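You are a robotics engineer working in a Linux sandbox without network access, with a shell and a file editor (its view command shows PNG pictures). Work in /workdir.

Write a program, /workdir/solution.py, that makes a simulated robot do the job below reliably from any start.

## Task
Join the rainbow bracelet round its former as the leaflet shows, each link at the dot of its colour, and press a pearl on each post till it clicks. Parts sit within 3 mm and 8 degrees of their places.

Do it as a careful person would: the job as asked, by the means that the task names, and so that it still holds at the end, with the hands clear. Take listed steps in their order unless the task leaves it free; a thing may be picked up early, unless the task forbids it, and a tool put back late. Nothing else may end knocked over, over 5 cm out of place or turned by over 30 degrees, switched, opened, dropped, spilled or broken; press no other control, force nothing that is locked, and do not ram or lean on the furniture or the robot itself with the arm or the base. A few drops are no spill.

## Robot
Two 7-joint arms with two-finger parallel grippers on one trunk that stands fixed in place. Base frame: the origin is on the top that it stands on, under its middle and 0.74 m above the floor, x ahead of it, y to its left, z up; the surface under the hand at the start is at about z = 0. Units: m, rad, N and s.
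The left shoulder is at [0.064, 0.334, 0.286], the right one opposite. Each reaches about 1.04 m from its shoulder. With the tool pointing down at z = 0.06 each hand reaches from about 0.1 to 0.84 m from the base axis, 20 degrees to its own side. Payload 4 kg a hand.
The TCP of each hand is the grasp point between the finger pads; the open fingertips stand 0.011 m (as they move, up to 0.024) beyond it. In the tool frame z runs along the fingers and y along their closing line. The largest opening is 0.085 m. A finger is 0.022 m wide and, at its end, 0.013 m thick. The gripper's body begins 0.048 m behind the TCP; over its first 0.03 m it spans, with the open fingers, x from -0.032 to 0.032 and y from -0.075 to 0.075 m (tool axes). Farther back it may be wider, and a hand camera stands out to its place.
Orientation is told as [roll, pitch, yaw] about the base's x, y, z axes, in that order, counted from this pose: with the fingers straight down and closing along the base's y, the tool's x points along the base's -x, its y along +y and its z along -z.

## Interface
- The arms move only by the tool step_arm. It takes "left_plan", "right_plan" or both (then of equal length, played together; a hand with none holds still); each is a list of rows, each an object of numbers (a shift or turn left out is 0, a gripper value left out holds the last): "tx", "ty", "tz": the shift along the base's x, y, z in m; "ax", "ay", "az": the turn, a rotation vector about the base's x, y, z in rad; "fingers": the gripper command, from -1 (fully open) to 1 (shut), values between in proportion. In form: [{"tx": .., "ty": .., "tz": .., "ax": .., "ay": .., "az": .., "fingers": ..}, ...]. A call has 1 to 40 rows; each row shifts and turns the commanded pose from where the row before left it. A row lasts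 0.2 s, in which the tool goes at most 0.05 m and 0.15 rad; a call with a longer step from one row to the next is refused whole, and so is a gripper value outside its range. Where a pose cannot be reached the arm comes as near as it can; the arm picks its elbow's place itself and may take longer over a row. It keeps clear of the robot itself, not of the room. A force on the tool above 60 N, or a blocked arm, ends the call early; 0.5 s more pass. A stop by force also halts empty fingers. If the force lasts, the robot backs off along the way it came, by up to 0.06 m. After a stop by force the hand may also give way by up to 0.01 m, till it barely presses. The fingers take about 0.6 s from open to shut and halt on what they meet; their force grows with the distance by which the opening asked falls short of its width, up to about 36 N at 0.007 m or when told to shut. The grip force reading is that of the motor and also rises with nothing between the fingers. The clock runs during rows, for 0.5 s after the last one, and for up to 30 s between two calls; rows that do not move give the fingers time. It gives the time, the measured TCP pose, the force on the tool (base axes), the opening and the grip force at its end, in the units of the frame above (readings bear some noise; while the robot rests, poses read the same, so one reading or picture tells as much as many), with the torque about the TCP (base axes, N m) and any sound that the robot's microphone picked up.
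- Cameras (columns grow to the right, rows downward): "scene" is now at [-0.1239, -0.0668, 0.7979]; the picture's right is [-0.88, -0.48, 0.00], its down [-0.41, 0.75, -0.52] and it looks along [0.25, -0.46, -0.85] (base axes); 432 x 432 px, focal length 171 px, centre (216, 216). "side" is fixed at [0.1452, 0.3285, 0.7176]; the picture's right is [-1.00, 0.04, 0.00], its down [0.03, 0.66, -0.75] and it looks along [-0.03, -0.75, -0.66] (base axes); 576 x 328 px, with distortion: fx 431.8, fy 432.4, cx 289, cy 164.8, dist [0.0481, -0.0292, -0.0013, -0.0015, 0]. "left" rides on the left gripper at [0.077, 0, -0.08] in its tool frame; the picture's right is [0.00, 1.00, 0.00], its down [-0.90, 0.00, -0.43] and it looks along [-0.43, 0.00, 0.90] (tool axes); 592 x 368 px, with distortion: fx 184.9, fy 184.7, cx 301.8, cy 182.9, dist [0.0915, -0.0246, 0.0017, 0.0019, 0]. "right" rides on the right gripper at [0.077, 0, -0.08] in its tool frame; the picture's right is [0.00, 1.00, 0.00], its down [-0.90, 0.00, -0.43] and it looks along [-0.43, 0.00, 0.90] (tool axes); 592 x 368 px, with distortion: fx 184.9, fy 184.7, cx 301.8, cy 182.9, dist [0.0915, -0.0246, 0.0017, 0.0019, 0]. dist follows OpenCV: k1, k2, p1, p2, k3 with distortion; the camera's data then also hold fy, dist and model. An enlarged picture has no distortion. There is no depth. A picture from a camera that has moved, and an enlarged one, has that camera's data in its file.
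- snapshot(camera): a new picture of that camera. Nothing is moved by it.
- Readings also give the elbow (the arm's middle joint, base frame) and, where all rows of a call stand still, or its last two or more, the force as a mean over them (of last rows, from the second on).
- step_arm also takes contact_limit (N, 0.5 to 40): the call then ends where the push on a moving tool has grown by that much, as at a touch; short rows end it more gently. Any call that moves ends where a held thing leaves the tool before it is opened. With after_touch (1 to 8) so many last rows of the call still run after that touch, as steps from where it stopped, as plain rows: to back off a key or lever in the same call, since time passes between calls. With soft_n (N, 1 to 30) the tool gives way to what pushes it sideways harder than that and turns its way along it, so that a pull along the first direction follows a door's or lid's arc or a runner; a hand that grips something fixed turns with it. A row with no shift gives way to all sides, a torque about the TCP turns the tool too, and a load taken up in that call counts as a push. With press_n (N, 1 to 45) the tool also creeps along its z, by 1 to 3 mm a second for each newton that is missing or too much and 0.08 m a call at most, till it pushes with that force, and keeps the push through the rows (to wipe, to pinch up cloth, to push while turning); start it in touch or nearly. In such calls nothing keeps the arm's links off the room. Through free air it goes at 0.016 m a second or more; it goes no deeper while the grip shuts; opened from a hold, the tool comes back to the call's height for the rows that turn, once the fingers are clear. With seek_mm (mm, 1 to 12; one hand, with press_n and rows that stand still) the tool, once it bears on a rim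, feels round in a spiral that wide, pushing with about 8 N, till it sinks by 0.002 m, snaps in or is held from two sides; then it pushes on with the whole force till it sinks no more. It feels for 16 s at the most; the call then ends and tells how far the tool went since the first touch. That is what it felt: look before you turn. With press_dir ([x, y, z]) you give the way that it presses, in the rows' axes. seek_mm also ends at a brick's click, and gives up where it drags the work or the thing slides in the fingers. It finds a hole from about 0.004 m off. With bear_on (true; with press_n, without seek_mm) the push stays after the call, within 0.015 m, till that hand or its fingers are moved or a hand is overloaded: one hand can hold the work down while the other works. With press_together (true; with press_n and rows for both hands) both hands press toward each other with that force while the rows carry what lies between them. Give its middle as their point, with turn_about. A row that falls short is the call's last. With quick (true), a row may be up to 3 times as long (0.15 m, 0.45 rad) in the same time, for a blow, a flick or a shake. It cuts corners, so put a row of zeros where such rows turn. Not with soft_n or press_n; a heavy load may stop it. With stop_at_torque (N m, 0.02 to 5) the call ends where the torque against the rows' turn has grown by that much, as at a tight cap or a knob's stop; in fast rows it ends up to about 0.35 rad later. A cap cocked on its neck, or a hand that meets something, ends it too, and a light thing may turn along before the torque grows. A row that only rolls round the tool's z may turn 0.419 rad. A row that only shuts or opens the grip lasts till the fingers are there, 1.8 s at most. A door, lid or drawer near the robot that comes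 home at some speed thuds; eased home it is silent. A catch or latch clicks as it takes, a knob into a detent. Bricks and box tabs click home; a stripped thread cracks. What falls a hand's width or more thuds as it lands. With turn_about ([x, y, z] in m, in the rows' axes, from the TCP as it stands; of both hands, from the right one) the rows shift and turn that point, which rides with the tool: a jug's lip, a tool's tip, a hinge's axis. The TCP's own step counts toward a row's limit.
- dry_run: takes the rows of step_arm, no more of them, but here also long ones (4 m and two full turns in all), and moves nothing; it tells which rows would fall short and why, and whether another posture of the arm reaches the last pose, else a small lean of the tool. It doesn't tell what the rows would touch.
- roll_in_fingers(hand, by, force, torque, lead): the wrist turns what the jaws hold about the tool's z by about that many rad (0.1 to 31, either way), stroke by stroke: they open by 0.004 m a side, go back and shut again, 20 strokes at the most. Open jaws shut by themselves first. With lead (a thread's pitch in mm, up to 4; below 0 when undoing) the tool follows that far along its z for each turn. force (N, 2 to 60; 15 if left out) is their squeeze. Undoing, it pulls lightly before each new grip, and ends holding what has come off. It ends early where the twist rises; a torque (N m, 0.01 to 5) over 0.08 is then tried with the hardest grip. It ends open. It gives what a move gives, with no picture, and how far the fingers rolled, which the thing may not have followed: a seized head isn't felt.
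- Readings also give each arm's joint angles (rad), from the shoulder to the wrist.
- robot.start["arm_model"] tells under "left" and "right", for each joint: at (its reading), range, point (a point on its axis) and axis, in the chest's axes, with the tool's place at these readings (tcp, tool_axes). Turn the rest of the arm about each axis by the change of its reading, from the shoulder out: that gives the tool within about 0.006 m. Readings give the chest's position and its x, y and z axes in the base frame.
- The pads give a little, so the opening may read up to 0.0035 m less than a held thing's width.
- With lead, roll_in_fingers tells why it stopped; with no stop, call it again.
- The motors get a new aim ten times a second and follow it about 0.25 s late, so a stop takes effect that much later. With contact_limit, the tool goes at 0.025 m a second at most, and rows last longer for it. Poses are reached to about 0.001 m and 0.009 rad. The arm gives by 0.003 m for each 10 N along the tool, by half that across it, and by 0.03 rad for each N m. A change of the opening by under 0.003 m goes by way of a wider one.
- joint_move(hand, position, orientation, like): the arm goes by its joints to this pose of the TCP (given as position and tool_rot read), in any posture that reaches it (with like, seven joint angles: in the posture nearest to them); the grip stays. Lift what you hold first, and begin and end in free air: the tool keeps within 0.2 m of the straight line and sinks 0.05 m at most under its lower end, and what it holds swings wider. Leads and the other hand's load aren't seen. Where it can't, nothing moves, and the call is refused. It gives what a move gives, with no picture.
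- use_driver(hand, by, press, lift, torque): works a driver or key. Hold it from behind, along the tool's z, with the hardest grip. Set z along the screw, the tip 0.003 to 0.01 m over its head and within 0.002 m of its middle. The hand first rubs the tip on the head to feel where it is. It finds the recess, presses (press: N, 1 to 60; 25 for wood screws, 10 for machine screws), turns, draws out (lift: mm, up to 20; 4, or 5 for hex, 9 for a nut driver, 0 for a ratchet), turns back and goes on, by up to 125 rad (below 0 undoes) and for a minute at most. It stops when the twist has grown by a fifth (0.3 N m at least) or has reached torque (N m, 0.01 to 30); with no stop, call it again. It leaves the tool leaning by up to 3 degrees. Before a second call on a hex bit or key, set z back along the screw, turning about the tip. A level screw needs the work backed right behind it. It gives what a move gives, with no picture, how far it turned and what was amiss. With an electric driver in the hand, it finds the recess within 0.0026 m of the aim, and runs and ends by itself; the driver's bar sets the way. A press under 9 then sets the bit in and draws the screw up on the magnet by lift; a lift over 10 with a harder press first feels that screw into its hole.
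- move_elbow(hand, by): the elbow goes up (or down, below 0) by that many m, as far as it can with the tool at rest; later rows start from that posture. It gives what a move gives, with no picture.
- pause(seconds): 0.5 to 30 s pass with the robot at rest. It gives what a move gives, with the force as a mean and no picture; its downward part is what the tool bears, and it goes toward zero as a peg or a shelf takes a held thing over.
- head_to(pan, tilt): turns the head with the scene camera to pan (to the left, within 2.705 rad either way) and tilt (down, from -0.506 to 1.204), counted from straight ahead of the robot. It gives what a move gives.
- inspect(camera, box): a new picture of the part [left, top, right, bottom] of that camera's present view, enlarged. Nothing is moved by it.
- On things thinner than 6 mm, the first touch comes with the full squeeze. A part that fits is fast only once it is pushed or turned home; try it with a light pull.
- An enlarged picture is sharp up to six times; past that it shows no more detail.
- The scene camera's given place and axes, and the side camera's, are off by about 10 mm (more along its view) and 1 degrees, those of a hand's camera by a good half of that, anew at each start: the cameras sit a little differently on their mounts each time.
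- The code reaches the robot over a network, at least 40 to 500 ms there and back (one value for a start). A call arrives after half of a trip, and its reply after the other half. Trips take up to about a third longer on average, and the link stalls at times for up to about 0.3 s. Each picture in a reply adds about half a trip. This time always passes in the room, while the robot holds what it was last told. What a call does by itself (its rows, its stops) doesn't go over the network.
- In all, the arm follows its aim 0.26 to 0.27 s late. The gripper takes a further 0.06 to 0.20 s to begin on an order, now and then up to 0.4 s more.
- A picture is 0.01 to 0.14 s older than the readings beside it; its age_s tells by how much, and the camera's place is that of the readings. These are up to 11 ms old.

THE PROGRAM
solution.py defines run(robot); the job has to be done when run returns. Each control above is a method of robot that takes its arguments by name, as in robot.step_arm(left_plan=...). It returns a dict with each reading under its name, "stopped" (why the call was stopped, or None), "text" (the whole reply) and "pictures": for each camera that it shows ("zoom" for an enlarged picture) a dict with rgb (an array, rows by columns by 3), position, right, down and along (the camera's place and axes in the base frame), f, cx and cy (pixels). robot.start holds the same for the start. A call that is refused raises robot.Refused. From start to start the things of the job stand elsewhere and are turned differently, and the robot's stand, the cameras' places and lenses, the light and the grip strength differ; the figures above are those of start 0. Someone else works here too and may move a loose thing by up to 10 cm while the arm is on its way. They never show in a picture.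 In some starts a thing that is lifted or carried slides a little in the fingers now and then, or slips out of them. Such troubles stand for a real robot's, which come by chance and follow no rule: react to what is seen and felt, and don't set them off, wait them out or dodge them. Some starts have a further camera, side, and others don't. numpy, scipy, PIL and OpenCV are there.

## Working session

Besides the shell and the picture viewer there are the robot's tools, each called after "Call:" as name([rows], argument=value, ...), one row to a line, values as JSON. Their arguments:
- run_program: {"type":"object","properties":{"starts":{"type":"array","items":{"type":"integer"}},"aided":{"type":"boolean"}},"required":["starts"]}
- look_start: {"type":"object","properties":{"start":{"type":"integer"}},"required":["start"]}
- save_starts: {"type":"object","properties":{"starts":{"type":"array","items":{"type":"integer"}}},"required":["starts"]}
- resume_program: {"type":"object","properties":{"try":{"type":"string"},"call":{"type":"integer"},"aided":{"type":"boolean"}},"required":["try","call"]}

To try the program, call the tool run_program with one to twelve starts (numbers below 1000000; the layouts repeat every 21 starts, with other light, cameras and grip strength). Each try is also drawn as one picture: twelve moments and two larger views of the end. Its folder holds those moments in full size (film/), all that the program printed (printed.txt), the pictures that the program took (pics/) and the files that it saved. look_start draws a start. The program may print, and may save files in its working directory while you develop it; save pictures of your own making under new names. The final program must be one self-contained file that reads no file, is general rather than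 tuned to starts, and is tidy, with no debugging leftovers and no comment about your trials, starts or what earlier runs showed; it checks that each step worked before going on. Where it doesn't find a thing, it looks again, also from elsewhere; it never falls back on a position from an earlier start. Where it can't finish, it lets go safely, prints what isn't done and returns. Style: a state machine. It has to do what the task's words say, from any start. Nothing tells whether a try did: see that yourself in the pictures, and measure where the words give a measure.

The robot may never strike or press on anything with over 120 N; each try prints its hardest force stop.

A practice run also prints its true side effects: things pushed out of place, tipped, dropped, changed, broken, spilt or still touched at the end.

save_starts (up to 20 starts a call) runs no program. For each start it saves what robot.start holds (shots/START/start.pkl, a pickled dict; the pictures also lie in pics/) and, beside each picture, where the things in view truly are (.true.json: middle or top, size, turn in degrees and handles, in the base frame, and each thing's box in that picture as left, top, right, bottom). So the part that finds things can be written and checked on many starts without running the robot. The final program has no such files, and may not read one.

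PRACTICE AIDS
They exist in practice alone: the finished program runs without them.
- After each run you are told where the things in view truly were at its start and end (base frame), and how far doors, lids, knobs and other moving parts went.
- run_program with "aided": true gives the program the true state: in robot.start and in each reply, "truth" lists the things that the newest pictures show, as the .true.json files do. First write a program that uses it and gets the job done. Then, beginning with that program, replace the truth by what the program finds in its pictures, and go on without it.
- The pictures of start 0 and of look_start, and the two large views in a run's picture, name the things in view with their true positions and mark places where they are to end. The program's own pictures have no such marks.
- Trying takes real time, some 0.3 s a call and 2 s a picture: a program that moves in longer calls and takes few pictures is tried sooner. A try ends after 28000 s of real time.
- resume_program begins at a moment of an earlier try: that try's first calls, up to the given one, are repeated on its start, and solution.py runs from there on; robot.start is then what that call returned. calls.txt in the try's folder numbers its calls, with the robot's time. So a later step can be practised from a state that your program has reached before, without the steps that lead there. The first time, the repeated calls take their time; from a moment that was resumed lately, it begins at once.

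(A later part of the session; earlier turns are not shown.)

```bash
cd /workdir; cat dev/src/40_scene.py dev/src/55_lookout.py; cat dev/devtrace.py dev/ex5.py dev/build.py
```

```text
# ---------------------------------------------------------------- what stands on the table

class Part:
    """A link or a pearl. Its pose is None while its place isn't known."""

    def __init__(self, kind, place=None):
        self.kind, self.shape, self.pose = kind, shape_of(kind), place
        self.seated = self.clicked = self.examined = False
        self.stopovers = 0

    @property
    def middle(self):
        return apply(self.pose, self.shape.middle)

    def hides(self, points, eye):
        """Which points lie behind this part, as seen from the eye."""
        rays, covered = unit(eye - points), np.zeros(len(points), bool)
        along = ((self.middle - points) * rays).sum(1)
        near = norm(points + rays * along[:, None] - self.middle) < self.shape.radius
        steps = np.maximum(along[near, None] + np.linspace(-1, 1, 25) * self.shape.radius, 0.6 * MM)
        sight = apply(inverse(self.pose), points[near, None] + rays[near, None] * steps[..., None])
        covered[near] = self.shape.distance(sight).min(1) < -0.1 * MM
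        return covered


class Scene:
    """All that is known to be in the way, as signed distances."""

    def __init__(self, hands):
        self.hands, self.former, self.leaflet, self.felt = hands, None, None, None
        self.links = {colour: Part(colour) for colour in RING_COLOURS}
        self.pearls = [Part("pearl") for _ in RING_COLOURS]
        self.parts = [*self.links.values(), *self.pearls]
        self.bare_table = np.zeros((0, 3))

    @property
    def known_parts(self):
        return [part for part in self.parts if part.pose is not None]

    @property
    def centre(self):
        return self.former[:3, 3]

    @property
    def table(self):
        """The table's height, as the working hand's camera tells it."""
        return self.former[2, 3] - DISC_HEIGHT

    def missing(self, kind):
        return [part for part in self.parts if part.kind == kind and part.pose is None]

    def forget_loose_parts(self):
        for part in self.parts:
            if not part.seated:
                part.pose = None

    def note_felt(self):
        """The felt pad lies under the row of pearls, as long as none has been taken."""
        row = np.array([pearl.middle for pearl in self.pearls if pearl.pose is not None and not pearl.seated])
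        if self.felt is None and len(row) == len(self.pearls):
            along = np.linalg.svd(row - row.mean(0))[2][0]
            self.felt = pose((*row.mean(0)[:2], self.table), rotation(bearing(along) * UP))

    def seat(self, part):
        """Where a part of the bracelet ought to sit."""
        if part.shape is PEARL:
            return min(pearl_seats(self.former), key=lambda seat: norm(seat[:3, 3] - part.middle))
        return seat_of(self.former, part.kind)

    def post_near(self, point):
        """The tip of the seated post that is nearest to a point."""
        tips = np.vstack([apply(link.pose, POST_LINK.joints + POST_HEIGHT * UP)
                          for link in self.links.values() if link.seated and link.shape is POST_LINK])
        return tips[norm((tips - point)[:, :2]).argmin()]

    def on_posts(self, kind, seat):
        """The seat of a part that goes over posts, moved to where these posts stand."""
        if kind in POST_COLOURS:
            return seat
        holes = apply(seat, np.zeros((1, 3)) if kind == "pearl" else HOLE_LINK.joints)
        tips = np.array([self.post_near(hole) for hole in holes])
        yaw = 0.0 if kind == "pearl" else bearing(tips[1] - tips[0]) - bearing(holes[1] - holes[0])
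        return pose((*tips.mean(0)[:2], seat[2, 3]), rotation(yaw * UP) @ seat[:3, :3])

    def free_spots(self, part):
        """A few places on the bare table, well apart, where a part can be put down and picked up again."""
        spots = self.bare_table[self.tall_distance(self.bare_table + 0.03 * UP) > 0.05]
        for other in self.known_parts:
            if other is not part:
                spots = spots[norm(spots - other.middle) > 0.07]
        roomy = np.minimum(self.tall_distance(spots + 0.15 * UP), 0.12)
        chosen = []
        for spot in spots[np.argsort(0.2 * norm(spots - self.centre) + 0.2 * norm(spots - part.middle) - roomy)]:
            if all(norm(spot - other) > 0.06 for other in chosen):
                chosen.append(spot)
        return chosen[:7]

    def robot_distance(self, points, mover=None):
        """To the mast, to both arms' feet and shoulders, and to the arm that is parked while the mover works."""
        gaps = [cylinder_distance(points, np.zeros(2), 0.057, 0, 0.045),
                box_distance(points, np.array([0, 0, 0.068]), np.array([0.083, 0.035, 0.038])),
                capsule_distance(points, np.array([0.035, 0, 0.09]), np.array([-0.16, 0, 0.72]), 0.025),
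                norm(points - [-0.16, 0, 0.78]) - 0.12]
        for hand in self.hands:
            gaps += [capsule_distance(points, hand.arm.foot + 0.05 * UP, hand.arm.shoulder * UP + hand.arm.foot, 0.046),
                     cylinder_distance(points, hand.arm.shoulder, 0.039, 0, 0.05), norm(points - hand.arm.shoulder) - 0.06,
                     box_distance(points, hand.arm.foot + [-0.04, 0, 0.06], np.array([0.03, 0.04, 0.06]))]
            if hand is not mover:
                gaps.append(capsule_distance(points, hand.arm.shoulder, hand.arm.parked_elbow, 0.056))
        return np.min(gaps, axis=0)

    def leaflet_distance(self, points):
        """To the leaflet on its stand; as long as it hasn't been found, it may be anywhere."""
        if self.leaflet is None:
            return points[..., 2] - LEAFLET_HEIGHT
        local, sizes = apply(inverse(self.leaflet), points), np.array([LEAFLET_DEPTH, LEAFLET_WIDTH, LEAFLET_HEIGHT])
        before_face = local[..., 2] * np.sin(LEAFLET_LEAN) - local[..., 0] * np.cos(LEAFLET_LEAN)
        return np.maximum(before_face, box_distance(local, sizes * [0.5, 0, 0.5], sizes / 2))

    def tall_distance(self, points, mover=None):
        return np.minimum(self.robot_distance(points, mover), self.leaflet_distance(points) - 8 * MM)

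    def felt_distance(self, points):
        return box_distance(apply(inverse(self.felt), points), np.zeros(3), np.array([FELT_LENGTH / 2, FELT_WIDTH / 2, FELT_HEIGHT]))

    def low_distance(self, points, reach, without=None):
        """To the table, the former and the parts within reach of the points; to the felt, unless the part left out is on it."""
        gaps = np.minimum(points[..., 2], cylinder_distance(points, self.centre, DISC_RADIUS, 0, self.former[2, 3]))
        gaps = np.minimum(gaps, cylinder_distance(points, self.centre, BOSS_RADIUS, 0, self.former[2, 3] + BOSS_HEIGHT))
        if self.felt is not None and without is not None and self.felt_distance(without.middle * [1, 1, 0]) > 0:
            gaps = np.minimum(gaps, self.felt_distance(points))
        for part in self.known_parts:
            near = norm(points - part.middle) < part.shape.radius + np.minimum(gaps, reach)
            if part is not without and near.any():
                gaps[near] = np.minimum(gaps[near], part.shape.distance(apply(inverse(part.pose), points[near])))
        return gaps

    def has_room(self, shape, place):
        """Whether a part could lie in that pose without cutting into something else."""
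        return self.low_distance(apply(place, shape.core), MM).min() > -MM

    def headroom(self, points):
        """To the layer in which loose parts may stand, and to the bracelet."""
        gaps = points[..., 2] - POST_HEIGHT - FELT_HEIGHT
        if self.former is None:
            return gaps
        return np.minimum(gaps, cylinder_distance(points, self.centre, DISC_RADIUS, 0, BRACELET_TOP))

    def arm_gaps(self, hand, joints):
        """How far the upper arm and the forearm are from everything, in each posture."""
        _, points, _ = hand.arm.forward(joints)
        shoulder, elbow, wrist = points[:, [1]], points[:, [3]], points[:, [5]]
        balls = np.hstack([shoulder + (elbow - shoulder) * np.linspace(0.45, 1, 6)[:, None],
                           elbow + (wrist - elbow) * np.linspace(0.15, 1, 6)[:, None]])
        return np.minimum(self.tall_distance(balls, hand), self.headroom(balls)).min(1) - 0.06

    def low_gaps(self, tools, opening, without):
        """How far the hand is from the low things, in each pose."""
        centres, radii = hand_surface(round(opening, 4))
        return (self.low_distance(carried(tools, centres), radii + 10 * MM, without) - radii).min(1)

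    def tall_gaps(self, hand, tools, opening, load=NO_LOAD):
        """How far the hand and its load are from the tall things, in each pose."""
        centres, radii = laden_balls(opening, load)
        return (self.tall_distance(carried(tools, centres), hand) - radii).min(1)

    def travel_gaps(self, hand, joints, load=NO_LOAD):
        """How far the arm, its hand and the load are from everything, in each posture."""
        centres, radii = laden_balls(hand.opening, load)
        points = carried(hand.arm.forward(joints)[0], centres)
        gaps = np.minimum(self.tall_distance(points, hand) - radii, self.headroom(points) - np.maximum(radii - KEEP_OFF, 0))
        return np.minimum(gaps.min(1), self.arm_gaps(hand, joints))

    def in_sight(self, eyes, points, mover=None):
        """Whether neither the robot nor the leaflet stands between eyes and points."""
        eyes, points = np.broadcast_arrays(eyes, points)
        lines = points[..., None, :] + (eyes - points)[..., None, :] * np.linspace(0.02, 0.8, 30)[:, None]
        gaps = self.robot_distance(lines, mover)
        if self.leaflet is not None:
            gaps = np.minimum(gaps, self.leaflet_distance(lines))
        return gaps.min(-1) > 0


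# ---------------------------------------------------------------- looking

def pearl_stands(view, fit):
    """Whether the fit of an upright pearl is beyond doubt, and no hole shows on its top."""
    return fit.score > STANDING_FIT and hole_evidence([view], pearl_at(apply(fit.pose, PEARL.middle), 0.0, np.pi)) < 0.05


def mismatch(part, place):
    """How far the part's joints, or a pearl's foot, lie from where that pose would have them: aside and above."""
    points = np.zeros((1, 3)) if part.shape is PEARL else part.shape.joints
    offsets = apply(part.pose, points) - apply(place, points)
    return norm(offsets[:, :2]).max(), offsets[:, 2].max()


class Lookout:
    """Takes pictures and keeps the scene up to date with them."""

    def __init__(self, robot, scene, planner):
        self.robot, self.scene, self.planner = robot, scene, planner

    def head_view(self):
        return View(self.robot.snapshot(camera="scene")["pictures"]["scene"])

    def scan_for_former(self):
        """Roughly where the former stands; the head turns till it sees it."""
        place = spot_former(self.head_view())
        for pan, tilt_down in itertools.product((0.0, -1.1, 1.1, -2.2, 2.2), (1.05, 0.6)):
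            if place is None:
                self.robot.head_to(pan=pan, tilt=tilt_down)
                place = spot_former(self.head_view())
        return place

    def views_round(self, hand, target, distances, radius, slant=0.0, taken=()):
        """Bring the camera to one viewpoint after another, each turned unlike the poses taken before."""
        taken = list(taken)
        for distance in distances:
            way = self.planner.way_to_look(hand, target, distance, radius, slant, taken)
            if way:
                self.planner.travel(hand, way)
                taken.append(hand.pose)
                yield distance

    def calibrate(self, hand, centre):
        """Measure how the hand's camera sits, and the former's pose as that camera tells it; None if that fails."""
        scene, sightings, overviews, centre = self.scene, [], [self.head_view()], centre.copy()
        for distance in self.views_round(hand, centre, (0.4, 0.19, 0.19, 0.19, 0.4, 0.22, 0.4, 0.25), 0.06):
            view = hand.look(centre, 0.16 if sightings else 0.22)
            found = find_former(view)
            if found:
                former = found[0]
                sightings.append((view, found[1]))
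                centre[:] = former[:3, 3]
            if distance > 0.3:
                overviews.append(hand.look())
            if scene.leaflet is None and sightings:
                scene.leaflet = find_leaflet(overviews, centre)
            if len(sightings) >= 4 and distance > 0.3:
                hand.mount, former, misfit = calibrate(sightings, former)
                if misfit < 0.7:
                    for view in overviews[1:]:
                        view.remount(hand.mount)
                    if not any(other.calibrated for other in scene.hands):
                        scene.leaflet = find_leaflet(overviews, centre)
                    hand.calibrated = True
                    return former
        return None

    def search(self, hand, wanted):
        """Look for all parts whose places aren't known, ever farther afield; tell whether one of those wanted is found."""
        scene = self.scene
        rounds = [(scene.centre, (0.4, 0.4, 0.4), 2), (scene.centre, (0.3, 0.4, 0.3), 12)]
        rounds += [(scene.centre + polar(0.22, angle), (0.3, 0.3), 8) for angle in np.arange(6) * 60 * DEG]
        for number, (target, distances, spare_spots) in enumerate(rounds):
            doubtful, examined = [], []
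            for _ in self.views_round(hand, target, distances, 0.15):
                doubtful += self.survey(hand, spare_spots)
                if len(scene.known_parts) + sum(score > STANDING_FIT for score, _, _ in doubtful) >= len(scene.parts):
                    break
            for _, kind, place in sorted(doubtful, key=lambda sighting: -sighting[0]):
                point = apply(place, shape_of(kind).middle)
                if scene.missing(kind) and len(examined) < 6 and all(norm(point - other) > 12 * MM for other in examined):
                    examined.append(point)
                    self.examine(hand, scene.missing(kind)[0], place)
            if len(scene.known_parts) == len(scene.parts) or (number and any(part.pose is not None for part in wanted)):
                return True
        return False

    def spots(self, hand, view, kind):
        """Where a picture shows what may be a part of that kind, apart from those that are known."""
        scene = self.scene
        known = np.array([part.middle for part in scene.known_parts if part.kind == kind] + list(dot_places(scene.former)))
        return [point for point in (spot_pearls(view) if kind == "pearl" else spot_links(view, kind))
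                if norm(point - scene.centre) < 0.6 and scene.in_sight(view.eye, point, hand)
                and (scene.leaflet is None or scene.leaflet_distance(point) > 0)
                and view.off_sight(known if kind != "pearl" else known[:-6], point).min(initial=1) > 6 * MM
                and not any(hides(point[None], view.eye)[0] for hides in view.screens)]
< truncated lines 282-326 >
...t lies near a pose; if it isn't there, its place is unknown."""
        scene, part.pose, part.examined = self.scene, None, True
        point = centre = apply(expected, part.shape.middle)
        views = [hand.look(point, 0.08) for _ in self.views_round(hand, point, (0.2,), 0.02)]
        spots = self.spots(hand, views[0], part.kind)[:6] if views else []
        if not spots:
            return
        pixel = views[0].project(min(spots, key=lambda spot: views[0].off_sight(point, spot)))
        line = np.array([views[0].on_plane(pixel, scene.table + z) for z in np.arange(5, 45) * MM])
        point = line[np.abs(line[:, 2] - point[2]).argmin()]
        views += [hand.look(point, 0.08) for _ in self.views_round(hand, point, (0.2, 0.2), 0.02, 42 * DEG, [hand.pose])]
        misses = [np.min([np.full(len(line), 6 * MM)] + [view.off_sight(line, spot) for spot in self.spots(hand, view, part.kind)[:8]], 0)
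                  for view in views[1:]]
        middle = line[(sum(misses) + 0.02 * norm(line - point)).argmin()]
        on_former = norm((middle - scene.centre)[:2]) < DISC_RADIUS + 0.01
        floors = scene.table + np.array([0, DISC_HEIGHT, DISC_HEIGHT + BOSS_HEIGHT] if on_former else [0, FELT_HEIGHT])
        if part.shape is PEARL:
            fit = fit_pearl(views, middle, scene.known_parts)
        else:
            fit = fit_link(views, part.kind, shift(*middle - centre) @ expected, floors, scene.known_parts)
        if fit.score > (PEARL_FIT if part.shape is PEARL else CLOSE_FIT) and scene.has_room(part.shape, fit.pose):
            sunk = floors - apply(fit.pose, part.shape.corners)[:, 2].min()
            part.pose = shift(z=sunk[sunk < 2.5 * MM].max(initial=0)) @ fit.pose

    def find_again(self, hand, part):
        """The part's pose, as seen from right over it; None if it no longer lies there as it did."""
        view = hand.look(part.middle, 0.07)
        others = [other for other in self.scene.known_parts if other is not part]
        freedom = (3, 3, 0.3, 0.4, 0.4, 0.1) if part.shape is PEARL else ON_LEVEL_GROUND
        fit = fit_shape([view], part.kind, part.pose, freedom, WIDEST_SEARCH, others)
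        if part.examined:
            found = fit.score > (LINK_FIT if part.shape is PEARL else CLOSE_FIT)
        else:
            found = pearl_stands(view, fit) if part.shape is PEARL else fit.score > LINK_FIT
        return fit.pose if found else None

    def find_in_fingers(self, hand, part, held):
        """The part's pose in the tool frame; None if it isn't seen there."""
        middle = apply(held, part.shape.middle)
        view = hand.look(apply(hand.pose, middle), 0.06)
        start, axes = view.tool @ held, view.tool[:3, :3]
        if part.shape is PEARL:
            # Neither its turn nor its distance from the camera shows in its round outline.
            sight = unit(apply(view.tool, middle) - view.eye)
            across = unit(np.cross(axes[:, 1], sight))
            fit = fit_shape([view], part.kind, start, ACROSS_SIGHT, WIDEST_SEARCH, axes=np.c_[across, np.cross(sight, across), sight])
        else:
            fit = twisted = fit_shape([view], part.kind, start, IN_FINGERS, NARROW_SEARCH, axes=axes)
            for _ in range(2):
                twisted = fit_shape([view], part.kind, twisted.pose, TWISTED, WIDE_SEARCH[1:], axes=axes)
            fit = twisted if twisted.score > fit.score + 0.005 else fit
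            if fit.score < 0.72:
                slides = [shift(*middle + (x * MM, 0, z * MM)) @ turn(y=angle * DEG) @ shift(*-middle) @ held
                          for x, z, angle in itertools.product((0, -3, 3), (0, 3), (0, -14, 14))]
                slid = best_fit(fit_shape([view], part.kind, view.tool @ slide, SLID, axes=axes) for slide in slides)
                fit = slid if slid.score > fit.score + 0.06 else fit
        return inverse(view.tool) @ fit.pose if fit.score > CLOSE_FIT else None

    def measure_seated(self, views, parts, freedom):
        """Bring the poses of parts in the bracelet up to date; return those that aren't seen there.

        What the links have in common of their heights over their seats is the camera's error, and is taken off.
        """
        scene, unseen = self.scene, []
        for part in parts:
            others = [other for other in scene.known_parts if other is not part and other.seated]
            fit = fit_shape(views, part.kind, scene.seat(part), freedom, WIDE_SEARCH[1:], others)
            if fit.score > (SEATED_PEARL_FIT if part.shape is PEARL else SEATED_FIT):
                part.pose = fit.pose
            else:
                unseen.append(part)
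        seen = [part for part in parts if part not in unseen]
        error = np.median([0.0] + [mismatch(part, scene.seat(part))[1] for part in seen if part.shape is not PEARL])
        for part in seen:
            part.pose = shift(z=-error) @ part.pose
        return unseen
"""Development wrapper: runs core.run with logging into log.txt / data.pkl (not part of the final program)."""
import sys,time,pickle,traceback,functools,warnings
warnings.filterwarnings('ignore','Gimbal')
sys.path.insert(0,'/workdir/dev')
import core
from core import *
def show(T): return None if T is None else '('+' '.join(f'{x:.1f}' for x in T[:3,3]*1e3)+' | '+' '.join(f'{x:.1f}' for x in Rotation.from_matrix(T[:3,:3]).as_euler('xyz',degrees=True))+')'
class Cut(BaseException): pass
def run(robot,hook=None,limit=1500):
    LOG=open('log.txt','w'); D=dict(views=[],fits=[],moves=[]); J=[None]; calls=[0]
    def now(): return J[0].hands[0].readings['time'] if J[0] else 0
    def log(*a): print(f'{now():6.1f} c{calls[0]}',*a,file=LOG,flush=True)
    class R:
        Refused=robot.Refused; start=robot.start
        def __getattr__(s,n):
            def f(**k):
                calls[0]+=1
                if now()>limit: raise Cut
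                t0=now(); q0=n=='joint_move' and np.array(J[0].hands[0].readings[k['hand']+'_joint angles'])
                try: r=getattr(robot,n)(**k)
                except robot.Refused as e:
                    log('  REFUSED',n,str(e)[:150])
                    if n=='joint_move':
                        h=[x for x in J[0].hands if x.side==k['hand']][0]; G=h.arm.forward(np.array([k['like']]))[0][0]
                        log('     from',np.round(h.joints,3).tolist(),'to',np.round(k['like'],3).tolist(),'open',h.opening,show(h.pose),show(G))
                        S=[h.aim]+interpolate(h.aim,G,0.03,0.1); rows=[dict(zip(('tx','ty','tz','ax','ay','az'),np.concatenate(difference(a,b)).tolist())) for a,b in zip(S,S[1:])][:40]
                        try: log('     dry',len(rows),robot.dry_run(**{h.side+'_plan':rows})['text'][:700].replace('\n',' / '))
                        except Exception as e2: log('dry failed',e2)
                    raise
                if n=='joint_move':
                    q1=np.array(r[k['hand']+'_joint angles']); D['moves'].append((t0,r['time'],q0,np.array(k['like']),q1))
                    if np.abs(q1-k['like']).max()>.15: log('    STRAYED',np.round(k['like'],2),np.round(q1-k['like'],2))
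                h=[l for l in r['text'].splitlines() if l.startswith('heard')]
                if h or (r.get('stopped') and 'as much as was asked' not in r['stopped']): log('    <',n,'stopped:',str(r.get('stopped'))[:160] if 'as much as' not in str(r.get('stopped')) else '',*h)
                return r
            return f
    D['states']=[]
    def snap(s,n):
        sc=s.scene; t=s.transfer
        D['states'].append(dict(name=n,time=now(),call=calls[0],side=s.hand.side,former=sc.former,leaflet=sc.leaflet,felt=sc.felt,parts=[(p.kind,p.pose,p.seated,p.clicked) for p in sc.parts],bare=sc.bare_table if n in('choose','replan') else None,
            part=s.part and sc.parts.index(s.part),step=s.step and tuple(s.step),joints={h.side:h.joints for h in s.hands},opening={h.side:h.opening for h in s.hands},shunned=list(s.planner.shunned),
            transfer=t and dict(grip=t.part.shape.grips.index(t.hold.grip),tool=t.hold.tool,held=t.hold.held,goal=tuple(t.goal),joints=t.joints)))
    def wrap(cls,name,after):
        f=getattr(cls,name)
        @functools.wraps(f)
        def g(*a,**k):
            t=time.process_time(); r=f(*a,**k); after(r,time.process_time()-t,*a,**k); return r
        setattr(cls,name,g)
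    for n in 'get_ready take_over change_hands choose search approach pick carry align set_down release inspect inspect_closely recover let_go check_all press_on replan examine drag push'.split():
        if not hasattr(Job,n): continue
        def mk(n,f):
            @functools.wraps(f)
            def g(s):
                J[0]=s; log(n.upper(),s.hand.side[0],s.step.name if s.step else ''); snap(s,n)
                if hook: hook(s,n,log)
                try: return f(s)
                except Hindered as e: log('  !! Hindered',e); raise
            return g
        setattr(Job,n,mk(n,getattr(Job,n)))
    def looked(v,dt,h,point=None,span=0):
        v.id=len(D['views']); D['views'].append(dict(png=cv2.imencode('.png',v.rgb)[1],told=v.told,focal=v.focal,centre=v.centre,dist=v.distortion,opening=h.opening,tool=v.tool,mount=h.mount,side=h.side,truth=h.readings.get('truth'),call=calls[0],time=now()))
    wrap(Hand,'look',looked)
    def fitted(r,dt,views,kind,start,freedom,spreads=None,others=(),axes=np.eye(3)):
        D['fits'].append(dict(views=[v.id for v in views],kind=kind,start=start,freedom=freedom,pose=r.pose,score=r.score,others=[(o.kind,o.pose) for o in others],by=sys._getframe(2).f_code.co_name))
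    wrap(core,'fit_shape',fitted)
    def lastfits(n0): return ' '.join(f"{f['score']:.2f}" for f in D['fits'][n0:][:8])
    mark=[0]
    wrap(Planner,'sweep',lambda r,dt,*a: log('  sweep',*(['none'] if r is None else [r.hand.side,show(r.tool),np.round(r.stroke*1e3),f'cost {r.cost:.1f}']),f'{dt:.1f}s'))
    def truth(h,pt):
        T=[t for t in h.readings.get('truth') or [] if norm(np.array(t['centre'])-pt)<.03 and t['name'] in('pearl cap','bracelet link')]
        return [(t['name'][:2],t['centre'],t.get('tilt')) for t in sorted(T,key=lambda t:norm(np.array(t['centre'])-pt))[:1]]
    wrap(Hand,'bear_down',lambda r,dt,h: log('  bore down',r,'F',h._read('ft_force'),'lag',np.round(difference(h.aim,h.pose)[0]*1e3,1)))
    def since():
        s=lastfits(mark[0]); mark[0]=len(D['fits']); return f"v{len(D['views'])-1} [{s}]"
    def rel(T): return show(inverse(J[0].scene.former)@T) if T is not None else None
    wrap(core,'calibrate',lambda r,dt,*a: log('  calibrated',np.round(r[0]*1e3,1),show(r[1]),round(r[2],2)))
    wrap(core,'find_leaflet',lambda r,dt,*a: log('  leaflet',show(r),f'{dt:.1f}s'))
    wrap(Lookout,'identify',lambda r,dt,s,v,kind,p: log('  identify',kind,show(r[0].pose),r[1],since(),truth(J[0].hand,p)))
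    wrap(Lookout,'examine',lambda r,dt,s,h,part,pt: log('  examine',part.kind,np.round(apply(pt,part.shape.middle)*1e3),show(part.pose),'tilt',part.pose is not None and round(tilt(part.pose)/DEG),'best',max([round(f['score'],2) for f in D['fits'][mark[0]:]],default=0),since()[:4],truth(h,apply(pt,part.shape.middle)),f'{dt:.1f}s'))
    wrap(Lookout,'find_again',lambda r,dt,s,h,part: log('  again',show(r),'was',show(part.pose),since()))
    def infing(r,dt,s,h,part,held):
        if r is None: return log('  in fingers: none',since())
        d=apply(r,part.shape.middle)-apply(held,part.shape.middle)
        log('  in fingers moved',np.round(d*1e3,1),np.round(difference(held,r)[1]/DEG,1),f'open {h.opening*1e3:.1f}',since())
    wrap(Lookout,'find_in_fingers',infing)
    def measured(r,dt,s,views,parts,fr):
        o=[]
        for p in parts:
            seat=min((st.seat for st in J[0].steps() if st.kind==p.kind),key=lambda S:norm(S[:3,3]-p.pose[:3,3])); a,b=mismatch(p,seat); o.append(f"{p.kind[:2]}{'?' if p in r else ''} {a*1e3:.1f}/{b*1e3:.1f}")
        n0=mark[0]; mark[0]=len(D['fits']); log('  ring',' '.join(o),[v.id for v in views],' '.join(f"{f['score']:.2f}" for f in D['fits'][n0:]),f'{dt:.1f}s')
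    wrap(Lookout,'measure_seated',measured)
    def chosen(t,dt,*a):
        if t is None: return log('  no plan',f'{dt:.1f}s')
        pick=t.hold.tool
        log(f"  plan {t.hand.side} {'seat' if t.goal.is_seat else 'STAGE '+show(t.goal.pose)} w{t.hold.grip.width*1e3:.0f} tilt {tilt(t.goal.pose)/DEG:.0f} lean {np.degrees(np.arctan2(-pick[2,0],-pick[2,2])):.0f} drop {t.goal.drop*1e3:.0f} cost {t.cost:.2f} {dt:.1f}s")
    wrap(Planner,'choose',chosen)
    wrap(Job,'redirect',lambda r,dt,s,goals,spare=0: r and len(goals)==1 or log('  redirect',len(goals),r,*(['seat' if s.transfer.goal.is_seat else 'STAGE',f'tilt {tilt(s.transfer.goal.pose)/DEG:.0f} drop {s.transfer.goal.drop*1e3:.1f} cost {s.transfer.cost:.1f}'] if r else [])))
    def felt(r,dt,h,goals,force,length=0):
        d=difference(goals[-1],h.pose); log(f'  feel {force} reached {r} off',np.round(d[0]*1e3,1),np.round(d[1]/DEG,1),'F',h._read('ft_force'),f'open {h.opening*1e3:.1f}')
    wrap(Hand,'feel',felt)
    wrap(Hand,'grip',lambda r,dt,h: log(f'  gripped {h.opening*1e3:.1f}'))
    try: core.run(R())
    except Cut: print('CUT at limit')
    except Exception: log(traceback.format_exc()); print(traceback.format_exc()[-600:])
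    finally:
        log('END'); pickle.dump(D,open('data.pkl','wb'))
"""practice experiment: the fingers open in mid-carry for some parts, once each"""
import sys,os; sys.path.insert(0,'/workdir/dev')
import core, devtrace
from core import *
def run(robot,links=0.4,pearls=0.4,limit=2500,near=0.4):
    rng=np.random.default_rng(int(os.getcwd().split('start')[-1])+int(os.getcwd().split('/')[-1][:3])*1000); done=set(); carry=Job.carry
    def dropping(s):
        h,(_,part,hold,goal,joints,_)=s.hand,s.transfer
        if id(part) in done or not goal.is_seat: return carry(s)
        done.add(id(part))
        if rng.random()>(pearls if part.kind=='pearl' else links): return carry(s)
        P=s.planner; over=P.roomy(h,P.hover(h,shift(z=goal.drop)@goal.pose@inverse(hold.held),s.load),h.opening,s.load); way=P.route(h,h.arm.follow(over[None],joints[None])[0][0],s.load)
        way=[h.joints]+way; k=rng.integers(1,len(way)); u=rng.uniform(.05,1); late=rng.random()<near
        if late: k,u=len(way)-1,rng.uniform(.9,1)
        P.travel(h,way[1:k]+[way[k-1]+u*(way[k]-way[k-1])],s.load); w=h.grip_width
        d=polar(rng.uniform(0,.004 if late else .012),rng.uniform(0,6.3)); print('dropping',part.kind,np.round(apply(h.pose@hold.held,part.shape.middle)*1e3))
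        h._step([dict(tx=d[0],ty=d[1],fingers=1-2*(w+.012)/FULL_OPENING),dict(tx=d[0],ty=d[1]),dict(tx=d[0],ty=d[1]),{},{},{'fingers':1.0},{},{}]); h.aim=h.pose
        raise Hindered('forced drop')
    dropping.__name__='carry'; Job.carry=dropping
    devtrace.run(robot,limit=limit)
import glob,sys
src=''.join(open(f).read() for f in sorted(glob.glob('/workdir/dev/src/*.py')))
open('/workdir/dev/core.py','w').write(src)
if 'final' in sys.argv: open('/workdir/solution.py','w').write(src)
```

```bash
cd /workdir; cat > solution.py <<'E'
import sys; sys.path.insert(0,'/workdir/dev')
import devtrace
def run(robot): devtrace.run(robot,limit=1800)
E
cp -r dev/src dev/hist/src_038; cat dev/brief2.sh
```

```text
#!/bin/bash
# usage: brief2.sh NNN -> per start: the lines about fallen parts
for d in /workdir/runs/$1_start${3:-*}; do echo "== $(basename $d) $(tail -1 $d/log.txt | cut -c1-16) | $(tail -1 $d/printed.txt | cut -c1-80)"; grep -E "REFUSED|!!|LET_GO|REPLAN|Traceback|Error|no plan|none|again None|  examine|STAGE|DRAG|PUSH|sweep|PRESS_ON|bore|heard: [^s]" $d/log.txt | sed -E 's/ c[0-9]+ +/ /; s/\(([-0-9.]+ [-0-9.]+ [-0-9.]+) \|[^)]*\)/(\1)/; s/ v[0-9]+ +/ /' | cut -c1-150 | head -${2:-30}; done
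```

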